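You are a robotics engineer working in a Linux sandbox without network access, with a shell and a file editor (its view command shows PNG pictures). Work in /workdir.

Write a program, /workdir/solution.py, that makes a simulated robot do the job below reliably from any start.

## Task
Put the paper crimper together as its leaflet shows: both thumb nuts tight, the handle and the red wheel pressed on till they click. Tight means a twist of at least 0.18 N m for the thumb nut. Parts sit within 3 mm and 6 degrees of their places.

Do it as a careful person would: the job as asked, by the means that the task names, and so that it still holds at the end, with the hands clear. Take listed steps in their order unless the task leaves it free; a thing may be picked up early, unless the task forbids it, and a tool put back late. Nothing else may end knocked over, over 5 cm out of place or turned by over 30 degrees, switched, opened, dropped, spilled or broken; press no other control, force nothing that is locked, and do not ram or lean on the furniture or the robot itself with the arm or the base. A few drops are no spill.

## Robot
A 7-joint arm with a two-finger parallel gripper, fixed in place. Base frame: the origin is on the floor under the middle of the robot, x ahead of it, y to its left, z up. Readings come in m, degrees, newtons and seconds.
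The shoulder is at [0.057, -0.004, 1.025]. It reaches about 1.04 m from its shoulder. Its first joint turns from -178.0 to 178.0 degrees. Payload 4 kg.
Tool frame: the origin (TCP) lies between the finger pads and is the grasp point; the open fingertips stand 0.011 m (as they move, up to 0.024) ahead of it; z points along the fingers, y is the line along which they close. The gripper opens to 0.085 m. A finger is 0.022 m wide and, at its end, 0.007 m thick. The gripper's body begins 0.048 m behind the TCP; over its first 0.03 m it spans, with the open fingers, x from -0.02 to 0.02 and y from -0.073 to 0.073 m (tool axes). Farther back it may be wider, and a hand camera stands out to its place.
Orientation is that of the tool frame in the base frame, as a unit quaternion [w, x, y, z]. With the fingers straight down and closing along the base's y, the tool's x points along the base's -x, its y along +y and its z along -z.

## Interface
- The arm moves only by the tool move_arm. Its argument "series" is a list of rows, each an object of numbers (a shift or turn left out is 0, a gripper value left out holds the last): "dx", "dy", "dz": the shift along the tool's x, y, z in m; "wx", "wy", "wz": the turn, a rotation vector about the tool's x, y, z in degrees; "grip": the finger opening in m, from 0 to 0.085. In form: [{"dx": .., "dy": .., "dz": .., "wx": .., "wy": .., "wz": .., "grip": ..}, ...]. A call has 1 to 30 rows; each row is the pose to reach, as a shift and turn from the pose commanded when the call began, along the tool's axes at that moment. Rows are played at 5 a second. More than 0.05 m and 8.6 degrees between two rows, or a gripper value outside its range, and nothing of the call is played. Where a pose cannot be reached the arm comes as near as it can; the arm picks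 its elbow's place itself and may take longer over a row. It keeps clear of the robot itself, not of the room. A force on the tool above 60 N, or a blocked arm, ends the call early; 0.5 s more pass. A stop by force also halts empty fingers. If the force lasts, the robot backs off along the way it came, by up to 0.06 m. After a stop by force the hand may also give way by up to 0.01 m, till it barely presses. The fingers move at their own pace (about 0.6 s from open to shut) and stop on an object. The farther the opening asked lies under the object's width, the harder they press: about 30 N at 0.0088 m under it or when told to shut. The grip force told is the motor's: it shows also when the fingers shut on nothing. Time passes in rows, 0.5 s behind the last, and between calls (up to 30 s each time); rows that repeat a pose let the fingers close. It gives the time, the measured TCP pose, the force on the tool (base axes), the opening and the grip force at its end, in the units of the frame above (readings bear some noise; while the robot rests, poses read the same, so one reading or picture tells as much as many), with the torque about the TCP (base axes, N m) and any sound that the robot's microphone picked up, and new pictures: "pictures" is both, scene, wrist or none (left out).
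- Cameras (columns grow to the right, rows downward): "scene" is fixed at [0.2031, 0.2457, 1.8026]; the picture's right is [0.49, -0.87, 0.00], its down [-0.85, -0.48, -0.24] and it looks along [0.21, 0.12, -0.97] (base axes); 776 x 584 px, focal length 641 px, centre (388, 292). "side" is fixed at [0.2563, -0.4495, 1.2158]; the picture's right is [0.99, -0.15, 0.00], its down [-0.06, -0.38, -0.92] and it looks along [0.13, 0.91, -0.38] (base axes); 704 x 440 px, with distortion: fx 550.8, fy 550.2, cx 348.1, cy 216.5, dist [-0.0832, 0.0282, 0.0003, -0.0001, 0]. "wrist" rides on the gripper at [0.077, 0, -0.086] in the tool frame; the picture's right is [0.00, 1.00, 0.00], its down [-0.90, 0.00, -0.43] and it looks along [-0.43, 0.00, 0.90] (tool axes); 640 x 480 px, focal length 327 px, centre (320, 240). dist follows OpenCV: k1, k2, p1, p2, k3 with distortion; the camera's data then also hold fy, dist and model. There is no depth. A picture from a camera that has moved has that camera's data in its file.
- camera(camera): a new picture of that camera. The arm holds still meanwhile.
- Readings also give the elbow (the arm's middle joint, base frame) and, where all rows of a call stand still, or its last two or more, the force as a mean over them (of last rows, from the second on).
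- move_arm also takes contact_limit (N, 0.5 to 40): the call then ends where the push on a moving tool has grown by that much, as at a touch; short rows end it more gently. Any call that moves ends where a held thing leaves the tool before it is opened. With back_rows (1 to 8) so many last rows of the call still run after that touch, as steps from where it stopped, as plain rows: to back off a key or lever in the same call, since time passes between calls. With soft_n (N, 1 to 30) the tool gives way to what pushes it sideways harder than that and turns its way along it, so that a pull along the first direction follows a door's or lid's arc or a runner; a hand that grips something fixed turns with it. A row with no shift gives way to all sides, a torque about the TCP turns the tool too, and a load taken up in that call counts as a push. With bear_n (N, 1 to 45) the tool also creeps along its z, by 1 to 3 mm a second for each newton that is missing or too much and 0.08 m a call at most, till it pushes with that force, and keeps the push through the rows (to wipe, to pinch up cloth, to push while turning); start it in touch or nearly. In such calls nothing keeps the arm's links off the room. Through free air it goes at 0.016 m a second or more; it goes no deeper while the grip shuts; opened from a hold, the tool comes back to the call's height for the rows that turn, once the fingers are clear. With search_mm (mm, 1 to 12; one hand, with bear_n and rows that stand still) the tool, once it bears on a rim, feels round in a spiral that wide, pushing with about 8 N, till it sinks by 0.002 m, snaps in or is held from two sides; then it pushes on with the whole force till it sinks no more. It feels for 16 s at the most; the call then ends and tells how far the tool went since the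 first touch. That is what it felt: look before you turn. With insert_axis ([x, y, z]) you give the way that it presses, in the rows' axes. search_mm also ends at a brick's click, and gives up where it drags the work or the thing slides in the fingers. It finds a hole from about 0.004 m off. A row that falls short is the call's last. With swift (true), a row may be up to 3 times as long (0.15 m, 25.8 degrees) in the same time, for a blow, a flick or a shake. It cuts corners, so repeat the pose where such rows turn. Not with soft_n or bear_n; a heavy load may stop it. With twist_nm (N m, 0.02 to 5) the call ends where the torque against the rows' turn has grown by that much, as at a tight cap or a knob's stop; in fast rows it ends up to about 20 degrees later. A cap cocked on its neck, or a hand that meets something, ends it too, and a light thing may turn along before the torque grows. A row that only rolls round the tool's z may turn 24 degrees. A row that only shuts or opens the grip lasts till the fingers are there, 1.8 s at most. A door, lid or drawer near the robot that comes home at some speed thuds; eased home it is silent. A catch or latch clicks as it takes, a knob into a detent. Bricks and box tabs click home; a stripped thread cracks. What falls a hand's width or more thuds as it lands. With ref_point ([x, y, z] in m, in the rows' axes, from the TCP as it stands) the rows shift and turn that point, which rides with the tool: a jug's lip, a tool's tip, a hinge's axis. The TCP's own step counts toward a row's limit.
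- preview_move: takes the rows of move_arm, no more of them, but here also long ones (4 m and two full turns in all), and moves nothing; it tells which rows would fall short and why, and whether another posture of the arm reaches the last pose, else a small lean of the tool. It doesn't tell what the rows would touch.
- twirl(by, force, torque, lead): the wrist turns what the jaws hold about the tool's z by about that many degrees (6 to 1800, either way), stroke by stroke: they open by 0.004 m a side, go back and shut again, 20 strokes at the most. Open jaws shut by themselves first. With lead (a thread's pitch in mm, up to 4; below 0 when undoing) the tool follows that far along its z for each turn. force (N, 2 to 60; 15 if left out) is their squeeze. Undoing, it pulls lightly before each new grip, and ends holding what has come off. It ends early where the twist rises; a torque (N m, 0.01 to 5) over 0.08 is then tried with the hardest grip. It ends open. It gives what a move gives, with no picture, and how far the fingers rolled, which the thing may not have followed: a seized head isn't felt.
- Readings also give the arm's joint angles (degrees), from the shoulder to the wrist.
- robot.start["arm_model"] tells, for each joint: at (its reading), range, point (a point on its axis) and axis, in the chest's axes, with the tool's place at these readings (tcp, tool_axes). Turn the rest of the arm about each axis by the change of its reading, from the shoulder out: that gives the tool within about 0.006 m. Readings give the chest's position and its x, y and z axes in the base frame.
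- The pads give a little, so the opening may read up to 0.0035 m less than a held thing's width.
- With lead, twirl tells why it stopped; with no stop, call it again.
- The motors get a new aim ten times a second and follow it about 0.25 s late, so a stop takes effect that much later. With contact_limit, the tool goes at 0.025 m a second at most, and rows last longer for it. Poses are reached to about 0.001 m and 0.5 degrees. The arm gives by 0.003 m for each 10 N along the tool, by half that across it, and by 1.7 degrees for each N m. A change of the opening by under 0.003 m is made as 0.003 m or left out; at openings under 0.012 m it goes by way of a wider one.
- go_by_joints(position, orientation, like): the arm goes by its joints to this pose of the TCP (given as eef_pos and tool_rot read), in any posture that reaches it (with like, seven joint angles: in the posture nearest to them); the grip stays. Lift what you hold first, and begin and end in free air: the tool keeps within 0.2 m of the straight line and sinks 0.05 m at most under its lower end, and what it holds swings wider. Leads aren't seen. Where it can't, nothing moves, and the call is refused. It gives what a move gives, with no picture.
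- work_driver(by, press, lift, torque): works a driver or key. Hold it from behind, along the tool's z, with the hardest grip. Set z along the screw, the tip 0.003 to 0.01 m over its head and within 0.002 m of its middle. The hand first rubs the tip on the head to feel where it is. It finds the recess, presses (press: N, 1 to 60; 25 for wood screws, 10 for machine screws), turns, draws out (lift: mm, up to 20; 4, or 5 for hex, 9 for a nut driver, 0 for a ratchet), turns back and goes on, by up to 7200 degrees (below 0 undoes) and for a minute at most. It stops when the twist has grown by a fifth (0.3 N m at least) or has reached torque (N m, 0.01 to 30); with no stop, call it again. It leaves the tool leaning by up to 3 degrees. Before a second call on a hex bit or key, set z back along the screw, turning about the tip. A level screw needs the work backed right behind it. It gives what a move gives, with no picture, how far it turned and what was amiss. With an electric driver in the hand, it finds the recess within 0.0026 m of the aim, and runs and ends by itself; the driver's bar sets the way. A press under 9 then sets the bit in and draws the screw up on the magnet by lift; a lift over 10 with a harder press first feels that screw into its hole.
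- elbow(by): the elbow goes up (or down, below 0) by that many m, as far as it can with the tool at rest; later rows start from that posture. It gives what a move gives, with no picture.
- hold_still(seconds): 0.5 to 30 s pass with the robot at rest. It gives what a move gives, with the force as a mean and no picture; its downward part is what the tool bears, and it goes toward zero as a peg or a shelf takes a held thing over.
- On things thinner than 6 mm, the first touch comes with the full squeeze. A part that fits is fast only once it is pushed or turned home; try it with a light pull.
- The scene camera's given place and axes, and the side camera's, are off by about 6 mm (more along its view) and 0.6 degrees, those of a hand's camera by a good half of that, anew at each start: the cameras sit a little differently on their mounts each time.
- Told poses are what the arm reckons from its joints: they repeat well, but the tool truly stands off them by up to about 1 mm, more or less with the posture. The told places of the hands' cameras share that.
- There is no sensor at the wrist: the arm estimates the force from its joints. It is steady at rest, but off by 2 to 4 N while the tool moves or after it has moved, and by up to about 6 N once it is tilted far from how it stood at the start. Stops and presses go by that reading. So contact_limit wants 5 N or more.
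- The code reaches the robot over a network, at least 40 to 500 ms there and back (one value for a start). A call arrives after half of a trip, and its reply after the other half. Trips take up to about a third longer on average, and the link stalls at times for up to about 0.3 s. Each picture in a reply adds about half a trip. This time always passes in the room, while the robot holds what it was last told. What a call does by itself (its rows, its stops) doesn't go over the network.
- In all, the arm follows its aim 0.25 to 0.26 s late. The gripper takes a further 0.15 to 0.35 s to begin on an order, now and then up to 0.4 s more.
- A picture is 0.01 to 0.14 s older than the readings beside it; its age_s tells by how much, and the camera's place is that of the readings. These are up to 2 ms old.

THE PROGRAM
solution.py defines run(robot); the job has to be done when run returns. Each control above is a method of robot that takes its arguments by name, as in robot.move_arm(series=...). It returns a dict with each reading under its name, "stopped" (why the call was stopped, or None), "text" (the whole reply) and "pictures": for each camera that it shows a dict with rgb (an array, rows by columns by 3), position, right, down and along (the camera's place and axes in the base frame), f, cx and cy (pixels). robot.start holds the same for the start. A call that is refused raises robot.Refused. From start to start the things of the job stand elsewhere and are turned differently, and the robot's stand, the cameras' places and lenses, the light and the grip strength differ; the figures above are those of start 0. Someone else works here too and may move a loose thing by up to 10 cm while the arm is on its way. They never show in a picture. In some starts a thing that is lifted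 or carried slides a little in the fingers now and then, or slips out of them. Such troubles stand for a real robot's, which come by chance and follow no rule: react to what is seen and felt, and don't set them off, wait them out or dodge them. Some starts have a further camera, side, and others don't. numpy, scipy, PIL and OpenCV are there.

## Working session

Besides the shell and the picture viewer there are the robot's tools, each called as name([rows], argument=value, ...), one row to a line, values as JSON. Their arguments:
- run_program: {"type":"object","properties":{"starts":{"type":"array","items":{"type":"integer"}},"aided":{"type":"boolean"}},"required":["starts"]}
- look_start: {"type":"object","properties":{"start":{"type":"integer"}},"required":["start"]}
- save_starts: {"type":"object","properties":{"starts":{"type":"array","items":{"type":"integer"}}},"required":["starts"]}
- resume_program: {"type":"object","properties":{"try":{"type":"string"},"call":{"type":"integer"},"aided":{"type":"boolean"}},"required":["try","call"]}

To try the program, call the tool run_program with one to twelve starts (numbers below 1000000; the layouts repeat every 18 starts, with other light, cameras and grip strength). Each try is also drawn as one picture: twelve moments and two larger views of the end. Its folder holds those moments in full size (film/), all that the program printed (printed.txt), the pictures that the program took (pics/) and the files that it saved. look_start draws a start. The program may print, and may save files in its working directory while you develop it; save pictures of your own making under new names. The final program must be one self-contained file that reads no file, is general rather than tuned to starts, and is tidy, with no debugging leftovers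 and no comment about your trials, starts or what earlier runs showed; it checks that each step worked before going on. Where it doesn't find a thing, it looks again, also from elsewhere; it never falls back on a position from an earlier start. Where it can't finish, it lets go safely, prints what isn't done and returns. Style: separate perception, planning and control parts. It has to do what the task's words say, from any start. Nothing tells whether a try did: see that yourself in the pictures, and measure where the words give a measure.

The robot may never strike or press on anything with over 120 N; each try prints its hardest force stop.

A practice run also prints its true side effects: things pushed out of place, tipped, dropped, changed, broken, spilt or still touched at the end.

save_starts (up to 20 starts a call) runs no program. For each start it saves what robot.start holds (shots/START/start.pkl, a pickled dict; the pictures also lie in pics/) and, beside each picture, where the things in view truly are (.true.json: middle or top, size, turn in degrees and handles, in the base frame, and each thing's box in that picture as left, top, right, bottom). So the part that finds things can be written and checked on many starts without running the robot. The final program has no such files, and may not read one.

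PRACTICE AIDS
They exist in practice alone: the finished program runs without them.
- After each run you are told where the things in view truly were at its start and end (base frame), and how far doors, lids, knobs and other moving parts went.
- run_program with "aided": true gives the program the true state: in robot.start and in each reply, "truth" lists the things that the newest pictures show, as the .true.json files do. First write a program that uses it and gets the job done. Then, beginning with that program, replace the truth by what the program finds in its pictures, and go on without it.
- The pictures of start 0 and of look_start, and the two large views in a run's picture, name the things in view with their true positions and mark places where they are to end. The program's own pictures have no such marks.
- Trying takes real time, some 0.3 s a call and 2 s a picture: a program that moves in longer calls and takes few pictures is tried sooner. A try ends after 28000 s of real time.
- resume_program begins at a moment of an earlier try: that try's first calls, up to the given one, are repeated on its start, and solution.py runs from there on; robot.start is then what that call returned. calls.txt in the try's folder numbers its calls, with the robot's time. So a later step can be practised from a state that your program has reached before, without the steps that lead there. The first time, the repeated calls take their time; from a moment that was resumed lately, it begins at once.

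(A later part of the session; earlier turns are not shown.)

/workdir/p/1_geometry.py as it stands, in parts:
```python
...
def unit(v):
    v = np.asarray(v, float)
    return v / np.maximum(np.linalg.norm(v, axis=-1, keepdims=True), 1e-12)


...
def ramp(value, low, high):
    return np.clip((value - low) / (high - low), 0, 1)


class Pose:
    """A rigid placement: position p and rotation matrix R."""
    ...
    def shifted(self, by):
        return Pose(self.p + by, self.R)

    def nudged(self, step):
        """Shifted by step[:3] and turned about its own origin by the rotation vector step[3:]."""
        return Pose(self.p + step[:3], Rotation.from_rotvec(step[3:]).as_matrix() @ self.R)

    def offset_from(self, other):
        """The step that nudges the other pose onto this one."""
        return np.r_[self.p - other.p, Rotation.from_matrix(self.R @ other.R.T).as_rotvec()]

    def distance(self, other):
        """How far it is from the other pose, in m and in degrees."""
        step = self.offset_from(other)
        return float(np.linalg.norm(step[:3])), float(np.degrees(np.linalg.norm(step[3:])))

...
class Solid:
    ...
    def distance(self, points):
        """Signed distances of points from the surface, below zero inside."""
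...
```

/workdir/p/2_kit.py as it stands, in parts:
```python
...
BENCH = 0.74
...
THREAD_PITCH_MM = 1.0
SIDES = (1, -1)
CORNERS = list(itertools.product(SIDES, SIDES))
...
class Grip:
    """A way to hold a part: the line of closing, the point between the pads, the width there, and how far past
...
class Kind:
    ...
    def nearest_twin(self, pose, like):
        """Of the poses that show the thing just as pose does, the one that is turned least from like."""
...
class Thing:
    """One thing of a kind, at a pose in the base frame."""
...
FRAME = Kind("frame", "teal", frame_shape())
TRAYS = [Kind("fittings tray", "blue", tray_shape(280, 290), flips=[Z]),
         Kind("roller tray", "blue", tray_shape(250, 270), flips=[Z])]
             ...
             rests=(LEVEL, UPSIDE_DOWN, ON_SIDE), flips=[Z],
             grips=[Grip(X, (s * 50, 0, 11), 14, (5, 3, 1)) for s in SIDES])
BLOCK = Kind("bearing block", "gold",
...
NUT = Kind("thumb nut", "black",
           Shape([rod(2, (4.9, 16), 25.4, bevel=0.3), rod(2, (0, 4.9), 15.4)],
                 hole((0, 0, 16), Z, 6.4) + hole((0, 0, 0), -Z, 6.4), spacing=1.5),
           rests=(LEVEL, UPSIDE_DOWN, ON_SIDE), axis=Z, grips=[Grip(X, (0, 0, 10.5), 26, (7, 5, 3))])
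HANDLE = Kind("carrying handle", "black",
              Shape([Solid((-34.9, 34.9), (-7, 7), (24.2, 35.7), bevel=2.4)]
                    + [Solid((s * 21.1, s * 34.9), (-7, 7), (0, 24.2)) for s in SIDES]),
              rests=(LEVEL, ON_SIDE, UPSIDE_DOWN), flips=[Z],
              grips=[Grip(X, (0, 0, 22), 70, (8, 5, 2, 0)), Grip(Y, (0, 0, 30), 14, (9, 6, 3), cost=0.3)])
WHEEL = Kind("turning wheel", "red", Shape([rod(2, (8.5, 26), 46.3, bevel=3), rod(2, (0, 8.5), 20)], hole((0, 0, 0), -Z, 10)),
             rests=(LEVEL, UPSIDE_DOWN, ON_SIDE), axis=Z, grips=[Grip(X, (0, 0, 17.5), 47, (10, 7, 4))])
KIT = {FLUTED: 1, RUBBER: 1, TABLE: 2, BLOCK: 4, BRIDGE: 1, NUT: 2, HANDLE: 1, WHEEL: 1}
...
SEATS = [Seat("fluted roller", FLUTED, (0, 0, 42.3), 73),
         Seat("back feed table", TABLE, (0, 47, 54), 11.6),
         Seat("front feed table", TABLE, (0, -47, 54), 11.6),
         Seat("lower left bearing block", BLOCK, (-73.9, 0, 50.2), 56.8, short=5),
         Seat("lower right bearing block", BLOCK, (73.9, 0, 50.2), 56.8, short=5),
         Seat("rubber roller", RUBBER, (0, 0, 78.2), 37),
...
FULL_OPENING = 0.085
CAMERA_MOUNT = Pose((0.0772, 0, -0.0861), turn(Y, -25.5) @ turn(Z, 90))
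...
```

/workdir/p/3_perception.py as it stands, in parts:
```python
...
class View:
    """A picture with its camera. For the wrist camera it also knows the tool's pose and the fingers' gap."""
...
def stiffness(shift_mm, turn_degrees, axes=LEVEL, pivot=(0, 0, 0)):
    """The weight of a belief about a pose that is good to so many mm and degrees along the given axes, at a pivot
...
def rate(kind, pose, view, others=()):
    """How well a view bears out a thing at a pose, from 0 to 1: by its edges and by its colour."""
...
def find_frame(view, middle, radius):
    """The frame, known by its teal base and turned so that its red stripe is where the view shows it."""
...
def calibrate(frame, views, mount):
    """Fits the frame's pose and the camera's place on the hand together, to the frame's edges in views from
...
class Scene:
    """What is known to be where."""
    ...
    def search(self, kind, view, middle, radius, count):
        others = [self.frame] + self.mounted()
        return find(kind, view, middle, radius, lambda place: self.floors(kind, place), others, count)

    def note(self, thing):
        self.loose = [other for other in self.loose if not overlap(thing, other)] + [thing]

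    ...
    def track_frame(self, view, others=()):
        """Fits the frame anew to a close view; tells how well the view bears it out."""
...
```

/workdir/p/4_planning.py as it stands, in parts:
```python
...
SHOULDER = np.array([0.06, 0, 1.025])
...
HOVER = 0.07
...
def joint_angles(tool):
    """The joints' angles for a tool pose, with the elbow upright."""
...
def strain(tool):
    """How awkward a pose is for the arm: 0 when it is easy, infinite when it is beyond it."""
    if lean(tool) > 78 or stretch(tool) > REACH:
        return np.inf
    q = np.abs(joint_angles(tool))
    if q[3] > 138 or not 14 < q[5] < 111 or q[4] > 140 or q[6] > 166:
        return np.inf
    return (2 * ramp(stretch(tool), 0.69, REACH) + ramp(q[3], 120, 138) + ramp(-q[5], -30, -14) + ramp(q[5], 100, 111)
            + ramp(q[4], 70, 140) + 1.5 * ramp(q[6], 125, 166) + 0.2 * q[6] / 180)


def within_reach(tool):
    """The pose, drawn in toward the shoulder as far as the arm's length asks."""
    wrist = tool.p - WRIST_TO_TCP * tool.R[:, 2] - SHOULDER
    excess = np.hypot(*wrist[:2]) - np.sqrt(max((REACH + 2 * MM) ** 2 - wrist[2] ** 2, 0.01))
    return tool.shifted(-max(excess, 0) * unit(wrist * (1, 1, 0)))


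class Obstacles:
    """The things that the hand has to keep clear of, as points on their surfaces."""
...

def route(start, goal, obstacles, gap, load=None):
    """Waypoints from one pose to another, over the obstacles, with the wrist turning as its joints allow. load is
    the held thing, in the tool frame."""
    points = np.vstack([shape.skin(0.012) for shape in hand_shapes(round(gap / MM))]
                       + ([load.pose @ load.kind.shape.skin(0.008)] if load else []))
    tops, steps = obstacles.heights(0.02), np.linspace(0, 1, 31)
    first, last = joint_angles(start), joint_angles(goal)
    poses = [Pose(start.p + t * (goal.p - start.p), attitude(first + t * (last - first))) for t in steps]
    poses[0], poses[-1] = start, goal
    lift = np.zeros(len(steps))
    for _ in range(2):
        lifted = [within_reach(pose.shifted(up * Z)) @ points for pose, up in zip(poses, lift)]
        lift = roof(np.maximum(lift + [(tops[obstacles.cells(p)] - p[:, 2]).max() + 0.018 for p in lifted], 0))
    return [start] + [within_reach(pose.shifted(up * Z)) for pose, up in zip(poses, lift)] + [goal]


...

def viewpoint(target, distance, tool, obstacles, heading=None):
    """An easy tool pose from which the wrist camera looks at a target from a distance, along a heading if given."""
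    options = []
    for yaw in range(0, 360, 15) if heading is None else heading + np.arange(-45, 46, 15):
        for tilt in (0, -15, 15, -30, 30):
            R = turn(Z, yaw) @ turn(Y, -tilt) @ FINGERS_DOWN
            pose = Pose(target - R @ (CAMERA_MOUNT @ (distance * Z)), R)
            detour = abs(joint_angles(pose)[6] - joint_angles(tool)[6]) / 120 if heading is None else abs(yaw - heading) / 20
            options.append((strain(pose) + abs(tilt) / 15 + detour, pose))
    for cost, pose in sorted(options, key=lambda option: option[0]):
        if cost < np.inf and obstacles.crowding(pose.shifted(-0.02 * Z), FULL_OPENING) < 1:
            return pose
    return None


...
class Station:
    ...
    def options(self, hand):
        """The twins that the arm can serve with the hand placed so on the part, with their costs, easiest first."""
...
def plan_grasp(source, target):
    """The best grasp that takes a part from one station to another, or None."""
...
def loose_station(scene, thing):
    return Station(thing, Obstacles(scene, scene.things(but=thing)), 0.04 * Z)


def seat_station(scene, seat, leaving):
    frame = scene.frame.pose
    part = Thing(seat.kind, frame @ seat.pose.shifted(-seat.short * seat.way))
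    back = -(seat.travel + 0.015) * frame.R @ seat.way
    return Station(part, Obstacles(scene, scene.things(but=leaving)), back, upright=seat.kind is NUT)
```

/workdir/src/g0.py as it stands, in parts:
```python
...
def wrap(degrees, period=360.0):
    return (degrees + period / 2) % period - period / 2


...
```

```bash
cd /workdir && python3 - <<'E'
s=open('p/2_kit.py').read()
s=s.replace("grips=[Grip(X, (s * 50, 0, 11), 14, (5, 3, 1)) for s in SIDES])",
"""grips=[Grip(X, (s * 50, t * 6, 11), 14, (4, 1, -2)) for s, t in CORNERS]
             + [Grip(Y, (s * 45, 0, 9), 46, (6, 3, 0), cost=0.5) for s in SIDES])""")
open('p/2_kit.py','w').write(s)
s=open('p/4_planning.py').read()
s=s.replace("if q[3] > 138 or not 14 < q[5] < 111","if q[3] > 141 or not 10 < q[5] < 111").replace("ramp(q[3], 120, 138) + ramp(-q[5], -30, -14)","ramp(q[3], 122, 141) + ramp(-q[5], -28, -10)")
open('p/4_planning.py','w').write(s)
E
cat > p/5_control.py <<'E'

# ======================================================================================================================
# Control
# ======================================================================================================================

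class Setback(Exception):
    """A step went wrong in a way that another attempt may mend."""


def paced(waypoints, stride):
    """Poses along the waypoints, one for each row, that start and end gently."""
    legs = [max(shift / stride, twist / 8) for shift, twist in map(Pose.distance, waypoints[1:], waypoints)]
    marks = np.r_[0, np.cumsum(legs)]
    count = int(np.ceil(marks[-1])) + 2
    speeds = np.minimum(3, np.minimum(np.arange(1, count + 1), np.arange(count, 0, -1)))
    poses = []
    for mark in np.cumsum(speeds) / speeds.sum() * marks[-1]:
        leg = min(np.searchsorted(marks, mark, side="right"), len(legs)) - 1
        share = (mark - marks[leg]) / max(legs[leg], 1e-9)
        poses.append(waypoints[leg].nudged(share * waypoints[leg + 1].offset_from(waypoints[leg])))
    return poses


class Arm:
    """The arm, its fingers and its camera."""

    def __init__(self, robot):
        self.robot, self.mount, self.bias = robot, CAMERA_MOUNT, np.zeros(3)
        self.read(robot.start)

    def read(self, reply):
        """Takes in a reply's readings, with the pose as the camera's finer data give it."""
        w, x, y, z = reply["tool_rot"]
        self.reply, self.gap, self.force = reply, reply["opening"], np.array(reply["contact_force"])
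        self.tool = Pose(reply["eef_pos"] + self.bias, Rotation.from_quat([x, y, z, w]).as_matrix())
        self.view = None
        if "wrist" in (reply.get("pictures") or {}):
            self.take(reply["pictures"]["wrist"])
        return reply

    def take(self, picture):
        self.view = View(picture, self.mount, self.gap)
        self.tool, self.bias = self.view.tool, self.view.tool.p - self.reply["eef_pos"]

    def look(self):
        """The wrist camera's view from where the arm stands."""
        if self.view is None:
            self.take(self.robot.camera(camera="wrist")["pictures"]["wrist"])
        return self.view

    def play(self, poses, gap=None, look=False, **options):
        """Plays poses as rows, in as many calls as it takes; tells whether something stopped the arm."""
        origin = self.tool
        for first in range(0, len(poses), 30):
            rows = []
            for pose in poses[first:first + 30]:
                step = (origin.inv() @ pose).offset_from(Pose())
                rows.append(dict(zip(("dx", "dy", "dz", "wx", "wy", "wz"), np.r_[step[:3], np.degrees(step[3:])].tolist())))
            if gap is not None:
                rows[0]["grip"] = float(np.clip(gap, 0, FULL_OPENING))
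            if look and first + 30 >= len(poses):
                options["pictures"] = "wrist"
            reply = self.read(self.robot.move_arm(series=rows, **options))
            if reply["stopped"] or "out of reach" in reply["text"]:
                return reply["stopped"] or "out of reach"
            origin = poses[first + len(rows) - 1]
        return None

    def follow(self, waypoints, gap=None, look=False, stride=0.044):
        """Moves through free air."""
        poses = paced([self.tool] + waypoints, stride)
        stop = self.play(poses + poses[-1:] * look, gap, look)
        if stop and self.tool.distance(waypoints[-1])[0] > 0.004:
            raise Setback(f"the arm stopped short ({stop})")

    def feel(self, goal, limit, speed=0.025, look=False):
        """Moves straight toward a pose till the push on the tool has grown by the limit; tells how far it is short."""
        start = self.tool
        step = goal.offset_from(start)
        count = int(np.ceil(max(np.linalg.norm(step[:3]) * 5 / speed, start.distance(goal)[1] / 4, 1)))
        self.play([start.nudged(step * (k + 1) / count) for k in range(count)], look=look, contact_limit=limit)
        return float((goal.p - self.tool.p) @ unit(step[:3]))

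    def grip(self, gap, look=False):
        self.play([self.tool] * 2, gap, look)

    def straighten(self):
        """Puts the elbow back upright where it has drifted; the tool must be in free air."""
        upright = joint_angles(self.tool)
        if np.abs(upright - self.reply["joint angles"]).max() > 40 and strain(self.tool) < np.inf:
            x, y, z, w = Rotation.from_matrix(self.tool.R).as_quat().tolist()
            try:
                self.read(self.robot.go_by_joints(position=(self.tool.p - self.bias).tolist(), orientation=[w, x, y, z],
                                                  like=upright.tolist()))
            except self.robot.Refused:
                pass
E
cat > p/6_job.py <<'E'

# ======================================================================================================================
# The job
# ======================================================================================================================

class Job:
    def __init__(self, robot):
        self.robot, self.arm, self.scene = robot, Arm(robot), Scene()
        self.load, self.grasp = None, None

    # ---- getting about

    def obstacles(self):
        return Obstacles(self.scene, self.scene.things())

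    def travel(self, goal, gap=None, look=True):
        width = self.arm.gap if gap is None else max(gap, self.arm.gap)
        self.arm.follow(route(self.arm.tool, goal, self.obstacles(), width, self.load)[1:], gap, look)

    def look_at(self, target, distance, heading=None):
        pose = viewpoint(target, distance, self.arm.tool, self.obstacles(), heading)
        if pose is None:
            return None
        self.travel(pose, FULL_OPENING)
        return self.arm.look()

    # ---- finding things

    def locate_frame(self):
        middle = np.array([0.3, 0.1, BENCH])
        frame = find_frame(View(self.robot.start["pictures"]["scene"]), middle, 0.7)
        frame = frame or find_frame(self.arm.look(), middle, 0.7)
        self.scene.frame = frame
        self.arm.straighten()
        inward = np.degrees(np.arctan2(*(SHOULDER - frame.pose.p)[1::-1]))
        views = []
        for heading in (inward - 90, inward, inward + 90):
            views.append(self.look_at(self.scene.frame.centre, 0.27, heading))
            if len(views) == 1:
                self.scene.frame = find_frame(views[0], frame.pose.p, 0.1)
        pose, self.arm.mount = calibrate(self.scene.frame.pose, views, self.arm.mount)
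        self.scene.frame = Thing(FRAME, pose)
        log("frame", pose.p * 1e3, pose.yaw, "mount", self.arm.mount.offset_from(CAMERA_MOUNT) * 1e3)

    def survey(self):
        for side in SIDES:
            spot = self.scene.frame.pose @ (side * 0.27, -0.04, 0)
            self.scene.survey(self.look_at(spot, 0.36), spot)
        for t in self.scene.things():
            log(t.kind.name, t.centre * 1e3, round(t.pose.yaw), round(t.quality, 2))

    # ---- picking up

    def plan(self, seat, thing):
        return plan_grasp(loose_station(self.scene, thing), seat_station(self.scene, seat, thing))

    def fetch(self, seat):
        things = [thing for thing in self.scene.loose if thing.kind is seat.kind]
        plans = [(self.plan(seat, thing), thing) for thing in things]
        grasp, thing = min(((g, t) for g, t in plans if g), key=lambda plan: plan[0].cost)
        kind = thing.kind
        for _ in range(4):
            hover = within_reach((grasp.source @ grasp.hand).shifted(HOVER * Z))
            self.travel(hover, grasp.gap)
            found = self.scene.search(kind, self.arm.look(), thing.centre, 0.03, 1)
            found = found or self.scene.search(kind, self.arm.look(), thing.centre, 0.13, 1)
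            self.scene.loose.remove(thing)
            thing = found[0]
            self.scene.note(thing)
            pose = kind.nearest_twin(thing.pose, grasp.source)
            shift, twist = pose.distance(grasp.source)
            log("hover", kind.name, thing.centre * 1e3, thing.quality, shift, twist)
            if shift < 0.006 and twist < 8:
                grasp.source = pose
                break
            grasp = self.plan(seat, thing)
        pick = grasp.source @ grasp.hand
        self.arm.follow([pick.shifted(0.04 * Z), pick.shifted(0.022 * Z)], stride=0.02)
        short = self.arm.feel(pick, 10, look=True)
        others = self.scene.things(but=thing)
        pose = fit(kind.shape, grasp.source, [self.arm.look()], LYING, others, (8, 5, 3, 2))
        log("down", short, (pose.offset_from(grasp.source)) * 1e3, rate(kind, pose, self.arm.look(), others))
        pick = pose @ grasp.hand
        if pick.distance(self.arm.tool)[0] > 0.7 * MM:
            self.arm.feel(pick, 10)
        self.arm.grip(grasp.grip.width - 0.012, look=True)
        self.scene.loose.remove(thing)
        self.grasp, self.load = grasp, Thing(kind, grasp.hand.inv())
        self.track_load()
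        log("closed", self.arm.gap, self.arm.reply["grasp_force"], self.arm.force)
        self.arm.follow([self.arm.tool.shifted(0.04 * Z)], stride=0.015)

    def track_load(self):
        view, kind = self.arm.look(), self.load.kind
        start = view.tool @ self.load.pose
        belief = stiffness((2, 0.3, 1), (0.7, 4, 0.7), view.tool.R, start.R @ self.grasp.grip.centre)
        pose = fit(kind.shape, start, [view], belief, self.scene.things(), (8, 5, 3, 2, 2))
        self.load = Thing(kind, view.tool.inv() @ pose, rate(kind, pose, view, self.scene.things()))
        step = self.load.pose.offset_from(self.grasp.hand.inv())
        log("load", (self.load.pose @ self.grasp.grip.centre - self.grasp.hand.inv() @ self.grasp.grip.centre) * 1e3, np.degrees(step[3:]), self.load.quality)

    # ---- putting in

    def tool_for(self, seat, target, back):
        """The tool's pose that holds the load so far back from its seat."""
        return self.scene.frame.pose @ target.shifted(-back * seat.way) @ self.load.pose.inv()

    def insert(self, seat):
        target = (self.scene.frame.pose.inv() @ self.grasp.target).shifted(seat.short * seat.way)
        self.travel(self.tool_for(seat, target, seat.travel + 0.02))
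        for _ in range(4):
            view = self.arm.look()
            self.track_load()
            quality = self.scene.track_frame(view, [Thing(seat.kind, view.tool @ self.load.pose)])
            goal = self.tool_for(seat, target, seat.travel + 0.005)
            shift, twist = goal.distance(self.arm.tool)
            log("align", self.scene.frame.pose.p * 1e3, self.scene.frame.pose.yaw, quality, (goal.p - self.arm.tool.p) * 1e3, twist, self.arm.force)
            if shift < 0.4 * MM and twist < 0.4:
                break
            self.arm.follow([goal], look=True, stride=0.008)
        short = self.arm.feel(self.tool_for(seat, target, seat.travel - 0.005), 7, speed=0.008)
        log("entry", short, self.arm.force, self.arm.reply["stopped"])
        if seat.kind is NUT:
            self.arm.look()
            for _ in range(5):
                reply = self.arm.read(self.robot.twirl(by=1800, lead=THREAD_PITCH_MM, torque=0.3))
                log(reply["text"])
                self.arm.look()
                if "twist" in reply["text"]:
                    break
        else:
            beyond = 0.006 if seat.kind in (HANDLE, WHEEL) else 0.001
            short = self.arm.feel(self.tool_for(seat, target, seat.short - beyond), 30 if beyond > 0.002 else 10, speed=0.015, look=True)
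            log("seat", short - beyond, self.arm.force, self.arm.reply["stopped"], self.arm.reply["text"] if beyond > 0.002 else "")
        self.arm.grip(self.grasp.grip.width + 0.008)
        self.load = None
        self.scene.seated[seat] = seat.pose
        self.arm.follow([self.arm.tool.shifted(-(seat.travel + 0.03) * self.scene.frame.pose.R @ seat.way)], look=True, stride=0.025)

    def work(self):
        if self.scene.frame is None:
            self.locate_frame()
            self.survey()
        for seat in SEATS:
            if seat not in self.scene.seated:
                checkpoint(self, seat.name)
                self.fetch(seat)
                checkpoint(self, seat.name + " held")
                self.insert(seat)


def run(robot):
    Job(robot).work()
E
mkdir -p dev && cat > dev/wrap.py <<'E'


# ---- development wrapper
import pickle, base64, zlib, time, io, traceback
np.set_printoptions(precision=2, suppress=True, linewidth=200)
_calls = []
def log(*a):
    print('[%d]' % (len(_calls) + _BASE), *[round(x, 4) if isinstance(x, float) else x for x in a], flush=True)
_NAMED = {}
for _i, _o in enumerate([FRAME] + TRAYS + list(KIT) + SEATS + [g for k in KIT for g in k.grips]): _NAMED[_i] = _o
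def _enc(o):
    for i, n in _NAMED.items():
        if o is n: return ('named', i)
    if isinstance(o, (Pose, Thing, Scene, Grasp)): return ('obj', type(o).__name__, _enc(o.__dict__))
    if isinstance(o, dict): return ('dict', [(_enc(k), _enc(v)) for k, v in o.items()])
    if isinstance(o, (list, tuple)): return ('list', [_enc(v) for v in o])
    if isinstance(o, np.ndarray): return ('arr', o.tolist())
    if isinstance(o, np.generic): return ('raw', o.item())
    return ('raw', o)
def _dec(e):
    if e[0] == 'named': return _NAMED[e[1]]
    if e[0] == 'obj':
        o = object.__new__(globals()[e[1]]); o.__dict__.update(_dec(e[2])); return o
    if e[0] == 'dict': return {_dec(k): _dec(v) for k, v in e[1]}
    if e[0] == 'list': return [_dec(v) for v in e[1]]
    if e[0] == 'arr': return np.array(e[1])
    return e[1]
_marks = {}
def checkpoint(job, name):
    log('=====', name, job.arm.reply['clock'], job.arm.reply['joint angles'])
    _marks[len(_calls) + _BASE] = (name, _enc([{k: v for k, v in job.__dict__.items() if k not in ('robot', 'arm')}, job.arm.mount, job.arm.bias]))
class _Logged:
    def __init__(s, robot): s._r = robot; s.start = robot.start; s.Refused = robot.Refused
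    def __getattr__(s, name):
        def call(**kw):
            try: out = getattr(s._r, name)(**kw)
            except s._r.Refused as e:
                log('REFUSED', name, e); _calls.append((name, kw, str(e))); raise
            _calls.append((name, kw, out))
            t = out['text']
            if out['stopped'] and 'contact_limit' not in kw: log('STOP', name, out['stopped'])
            for l in t.split('\n'):
                if 'out of reach' in l or 'sound' in l or 'heard' in l: log('  !', l)
            return out
        return call
def _pack(o):
    if isinstance(o, dict): return {k: cv2.imencode('.png', v)[1] if k == 'rgb' else _pack(v) for k, v in o.items()}
    return o
def run(robot):
    r = _Logged(robot)
    try:
        job = Job(r)
        if _STATE:
            d, job.arm.mount, job.arm.bias = _dec(_STATE); job.__dict__.update(d); job.arm.read(r.start)
        _ENTRY(job)
    except Exception:
        print(traceback.format_exc())
    finally:
        log('end; cpu', time.process_time())
        if not hasattr(robot, 'replay'):
            pickle.dump(dict(start=_pack(dict(robot.start)), calls=[(n, k, _pack(o if isinstance(o, str) else dict(o))) for n, k, o in _calls], marks=_marks, base=_BASE, state=_STATE), open('log.pkl', 'wb'))
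E
cat > dev/build.py <<'E'
"build.py [try call] [entry-file]: development build of solution.py"
import sys,glob,pickle
a=sys.argv[1:]; state=None; base=0; entry='_ENTRY = lambda job: job.work()\n'
if a and a[-1].endswith('.py'): entry=open(a.pop()).read()
if a:
    d=glob.glob('/workdir/runs/%03d_*'%int(a[0]))[0]; L=pickle.load(open(d+'/log.pkl','rb')); base=int(a[1])
    k=max(m for m in L['marks'] if m<=base); print('resume',d,base,L['marks'][k][0],k); state=L['marks'][k][1]
src=''.join(open(f).read() for f in sorted(glob.glob('/workdir/p/[1-9]*.py')))
open('/workdir/solution.py','w').write(src+open('/workdir/dev/wrap.py').read()+f'_STATE = {state!r}\n_BASE = {base}\n'+entry)
E
python3 dev/build.py && python3 -c "import solution" && python3 v/t4.py 0 5| tail -n +6 | grep -i "table\|NONE"
```

```text
back feed table            cost 3.4 w46 bite 0 gap 64 pick lean15 q[48 16 66 88] place lean15 q[50 15 73 73] 0.9s
front feed table           cost 0.4 w14 bite 4 gap 32 pick lean 0 q[69  0 55 18] place lean 0 q[82  0 53 -6] 0.3s
back feed table            cost 1.8 w14 bite 4 gap 32 pick lean 0 q[  91    0   43 -157] place lean 0 q[ 91   0  48 -18] 0.9s
front feed table           cost 0.4 w14 bite 4 gap 32 pick lean 0 q[106   0  34  27] place lean 0 q[116   0  35  -9] 0.3s
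```

run_program(starts=[0], aided=true)

```text
start 0: the program ran to its end; ended at 8 s after 1 calls; force stops 0; side effects: none; picture: runs/006_start0/film.png
truly, at the start (base frame, m): fluted roller middle [0.203, 0.676, 0.762], turned -156.0 degrees; rubber roller middle [0.249, 0.729, 0.762], turned -150.0 degrees; bridge plate middle [0.188, 0.588, 0.76], turned -46.0 degrees; feed table middle [0.618, 0.383, 0.753], turned -47.0 degrees; bearing block middle [0.489, 0.264, 0.754], turned -146.0 degrees; bearing block middle [0.399, 0.325, 0.75], turned 156.0 degrees; feed table middle [0.569, 0.311, 0.753], turned -45.0 degrees; bearing block middle [0.554, 0.249, 0.754], turned 141.0 degrees; bearing block middle [0.479, 0.214, 0.754], turned 128.0 degrees; thumb nut middle [0.537, 0.17, 0.752], turned -45.0 degrees; thumb nut middle [0.565, 0.105, 0.752], turned -174.0 degrees; carrying handle middle [0.615, 0.191, 0.762], turned -45.0 degrees; turning wheel middle [0.675, 0.241, 0.757], turned -25.0 degrees; fittings tray middle [0.594, 0.255, 0.746], turned -45.0 degrees
truly, at the end (base frame, m): fluted roller middle [0.203, 0.676, 0.762], turned -156.0 degrees; rubber roller middle [0.249, 0.729, 0.762], turned -150.0 degrees; bridge plate middle [0.188, 0.588, 0.76], turned -46.0 degrees; feed table middle [0.618, 0.383, 0.753], turned -47.0 degrees; bearing block middle [0.489, 0.264, 0.754], turned -146.0 degrees; bearing block middle [0.399, 0.325, 0.75], turned 156.0 degrees; feed table middle [0.569, 0.311, 0.753], turned -45.0 degrees; bearing block middle [0.554, 0.249, 0.754], turned 141.0 degrees; bearing block middle [0.479, 0.214, 0.754], turned 128.0 degrees; thumb nut middle [0.537, 0.17, 0.752], turned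 -45.0 degrees; thumb nut middle [0.565, 0.105, 0.752], turned -174.0 degrees; carrying handle middle [0.615, 0.191, 0.762], turned -45.0 degrees; turning wheel middle [0.675, 0.241, 0.757], turned -25.0 degrees; fittings tray middle [0.594, 0.255, 0.746], turned -45.0 degrees; crimper frame middle [0.41, 0.495, 0.804], turned -45.0 degrees
[1]   ! out of reach, approached as far as the arm can: row 13 (row 13: joint 6, 7 at its end (1 is at the shoulder); short by 0.026 m and 8.0 degrees)
Traceback (most recent call last):
  File "solution.py", line 1360, in run
    _ENTRY(job)
    ~~~~~~^^^^^
  File "solution.py", line 1369, in <lambda>
    _ENTRY = lambda job: job.work()
                         ~~~~~~~~^^
  File "solution.py", line 1294, in work
    self.locate_frame()
    ~~~~~~~~~~~~~~~~~^^
  File "solution.py", line 1190, in locate_frame
    views.append(self.look_at(self.scene.frame.centre, 0.27, heading))
                 ~~~~~~~~~~~~^^^^^^^^^^^^^^^^^^^^^^^^^^^^^^^^^^^^^^^^
  File "solution.py", line 1176, in look_at
    self.travel(pose, FULL_OPENING)
    ~~~~~~~~~~~^^^^^^^^^^^^^^^^^^^^
  File "solution.py", line 1170, in travel
    self.arm.follow(route(self.arm.tool, goal, self.obstacles(), width, self.load)[1:], gap, look)
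    ~~~~~~~~~~~~~~~^^^^^^^^^^^^^^^^^^^^^^^^^^^^^^^^^^^^^^^^^^^^^^^^^^^^^^^^^^^^^^^^^^^^^^^^^^^^^^^
  File "solution.py", line 1130, in follow
    raise Setback(f"the arm stopped short ({stop})")
<run_path>.Setback: the arm stopped short (out of reach)

[1] end; cpu 4.2308
```

```bash
cd /workdir && wc -l p/* && python3 - <<'E'
s=open('p/4_planning.py').read()
s=s.replace('''def route(start, goal, obstacles, gap, load=None):
    """Waypoints from one pose to another, over the obstacles, with the wrist turning as its joints allow. load is
    the held thing, in the tool frame."""''','''def route(start, roll, goal, obstacles, gap, load=None):
    """Waypoints from one pose to another, over the obstacles, with the wrist turning as its joints allow. roll is
    the last joint's angle at the start, and load the held thing, in the tool frame."""''')
s=s.replace('''    poses = [Pose(start.p + t''','''    first[6] += 360 * round((roll - first[6]) / 360)
    poses = [Pose(start.p + t''')
s=s.replace("def viewpoint(target, distance, tool, obstacles","def viewpoint(target, distance, roll, obstacles").replace("joint_angles(tool)[6]) / 120","roll) / 120")
open('p/4_planning.py','w').write(s)
s=open('p/5_control.py').read()
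s=s.replace('''        self.view = None
        if "wrist"''','''        self.view, self.roll = None, reply["joint angles"][6]
        if "wrist"''')
s=s.replace('''        if np.abs(upright''','''        if np.abs(upright''')
open('p/5_control.py','w').write(s)
s=open('p/6_job.py').read()
s=s.replace("route(self.arm.tool, goal,","route(self.arm.tool, self.arm.roll, goal,").replace("viewpoint(target, distance, self.arm.tool,","viewpoint(target, distance, self.arm.roll,")
s=s.replace("        self.arm.straighten()\n","").replace("for heading in (inward - 90, inward, inward + 90):","for heading in inward + np.sign(self.arm.roll) * np.array([-90, 0, 90]):")
s=s.replace('''self.load)[1:], gap, look)
''','''self.load)[1:], gap, look)
        log("travel", np.array(self.arm.reply["joint angles"]), joint_angles(goal), self.arm.tool.distance(goal))
''')
open('p/6_job.py','w').write(s)
E
python3 dev/build.py
```

```text
  234 p/1_geometry.py
  198 p/2_kit.py
  395 p/3_perception.py
  229 p/4_planning.py
   96 p/5_control.py
  153 p/6_job.py
 1305 total
```

run_program(starts=[0], aided=true)

```text
start 0: the program ran to its end; ended at 770 s after 212 calls; force stops 0; side effects: none; picture: runs/007_start0/film.png
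truly, at the start (base frame, m): fluted roller middle [0.203, 0.676, 0.762], turned -156.0 degrees; rubber roller middle [0.249, 0.729, 0.762], turned -150.0 degrees; bridge plate middle [0.188, 0.588, 0.76], turned -46.0 degrees; feed table middle [0.618, 0.383, 0.753], turned -47.0 degrees; bearing block middle [0.489, 0.264, 0.754], turned -146.0 degrees; bearing block middle [0.399, 0.325, 0.75], turned 156.0 degrees; feed table middle [0.569, 0.311, 0.753], turned -45.0 degrees; bearing block middle [0.554, 0.249, 0.754], turned 141.0 degrees; bearing block middle [0.479, 0.214, 0.754], turned 128.0 degrees; thumb nut middle [0.537, 0.17, 0.752], turned -45.0 degrees; thumb nut middle [0.565, 0.105, 0.752], turned -174.0 degrees; carrying handle middle [0.615, 0.191, 0.762], turned -45.0 degrees; turning wheel middle [0.675, 0.241, 0.757], turned -25.0 degrees; fittings tray middle [0.594, 0.255, 0.746], turned -45.0 degrees
truly, at the end (base frame, m): fluted roller middle [0.403, 0.503, 0.782], turned 45.0 degrees; rubber roller middle [0.409, 0.496, 0.818], turned -135.0 degrees; bridge plate middle [0.411, 0.495, 0.856], turned -45.0 degrees; feed table middle [0.377, 0.462, 0.803], turned -45.0 degrees; bearing block middle [0.357, 0.547, 0.836], turned -45.0 degrees; bearing block middle [0.462, 0.443, 0.836], turned -45.0 degrees; feed table middle [0.444, 0.529, 0.803], turned -45.0 degrees; bearing block middle [0.462, 0.443, 0.8], turned 134.0 degrees; bearing block middle [0.358, 0.548, 0.8], turned 135.0 degrees; thumb nut middle [0.345, 0.535, 0.869], turned -26.0 degrees; thumb nut middle [0.475, 0.455, 0.863], turned 170.0 degrees; carrying handle middle [0.411, 0.495, 0.875], turned -45.0 degrees; turning wheel middle [0.472, 0.418, 0.764],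 turned 46.0 degrees; fittings tray middle [0.593, 0.257, 0.746], turned -46.0 degrees; crimper frame middle [0.41, 0.495, 0.804], turned -45.0 degrees; crimper leaflet middle [0.544, 0.707, 0.873], turned -50.0 degrees
0.8516
[192] align [410.41 495.68 741.24] -45.2263 0.852 [-0.12 -0.58 -0.25] 0.5566 [ 1.  -0.2  0. ]
[194] entry 0.0002 [ 0.3 -0.9 -1.6] None
[195] seat 0.0025 [-0.2 -3.9 12.3] None clock: 728.3
eef_pos: [0.4108, 0.4947, 0.8903]
tool_rot: [-0.005, 0.926, 0.379, 0.003]
contact_force: [-0.2, -3.9, 12.3]
ft_torque: [-0.08, 0.53, 0.22]
opening: 0.0701
grasp_force: 30.1
joint angles: [50.2, 47.9, -9.1, 62.9, 6.9, 69.1, -14.2]
elbow: [0.2639, 0.2359, 1.3081]
joints allow a turn about the tool's z of: [190.0, -210.0]
chest position: [-0.0, -0.0004, 1.0248]
chest axes: [[1.0, 0.0, 0.0002], [0.0, 1.0, 0.0003], [-0.0002, -0.0003, 1.0]]
[197] ===== red wheel 732.6 [50.2, 46.2, -9.2, 60.5, 6.6, 73.2, -14.0]
[198] travel [  51.7   69.6   33.3   47.4   13.8   75.3 -103.3] [  40.87   67.28    0.     46.9    44.09   81.79 -116.18] (0.0017356381701217644, 0.31771031563902313)
[198] hover turning wheel [672.94 244.67 756.87] 0.9974 0.0055 0.0124
[200] down -0.0 [ 0.11  0.1   1.08  0.12 -0.07  0.2 ] 0.9238
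[202] load [ 0.35 -0.09  0.53] [ 0.3  -3.58  0.3 ] 0.7537
[202] closed 0.0477 30.1 [ 1.1 -0.4  0.4]
[203] ===== red wheel held 747.5 [52.2, 71.9, 33.2, 47.8, 13.4, 73.4, -105.0]
[204] travel [ 18.1  66.7  -9.1  56.1 -30.6  76.9 -55.7] [ 22.06  66.2    0.    56.47 -38.29  79.3  -51.97] (0.002216748827752138, 0.354243033107809)
[204] load [ 0.25 -0.03  0.26] [ 0.74 -5.06  0.86] 0.713
[204] align [411.69 493.75 741.48] -45.2177 0.5944 [-10.45   8.41  -1.5 ] 1.9608 [ 0.8 -0.3 -0.8]
[205] load [ 0.27 -0.06  0.3 ] [ 1.05 -5.13  1.11] 0.7205
[205] align [412.65 493.57 741.87] -45.6484 0.7191 [ 0.82 -1.25 -0.05] 0.2124 [2.  0.7 0.4]
[206] load [ 0.23 -0.05  0.33] [ 1.25 -5.01  1.3 ] 0.6863
[206] align [412.63 493.5  742.05] -45.5999 0.7553 [0.11 0.22 0.86] 0.3414 [-0.1  0.1  0.5]
[207] load [ 0.28 -0.05  0.23] [ 1.46 -4.96  1.24] 0.738
[207] align [412.61 493.54 742.01] -45.6317 0.7147 [-0.22  0.23 -0.62] 0.4836 [ 0.8 -0.2 -0.1]
[209] entry -0.0006 [ 0.1  1.3 -0.3] None
[210] seat -0.0024 [ 3.2 -2.4 -2.2] None clock: 765.3
eef_pos: [0.4888, 0.4155, 0.7945]
tool_rot: [-0.126, 0.871, -0.352, -0.317]
contact_force: [3.2, -2.4, -2.2]
ft_torque: [0.14, 0.18, -0.09]
opening: 0.0477
grasp_force: 29.9
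joint angles: [21.9, 64.4, -9.2, 60.5, -30.5, 72.8, -57.1]
elbow: [0.4139, 0.1359, 1.207]
joints allow a turn about the tool's z of: [130.0, -270.0]
chest position: [0.0003, -0.0002, 1.0248]
chest axes: [[1.0, 0.0, -0.0001], [0.0, 1.0, 0.0001], [0.0001, -0.0001, 1.0]]
[212] end; cpu 53.4238
```

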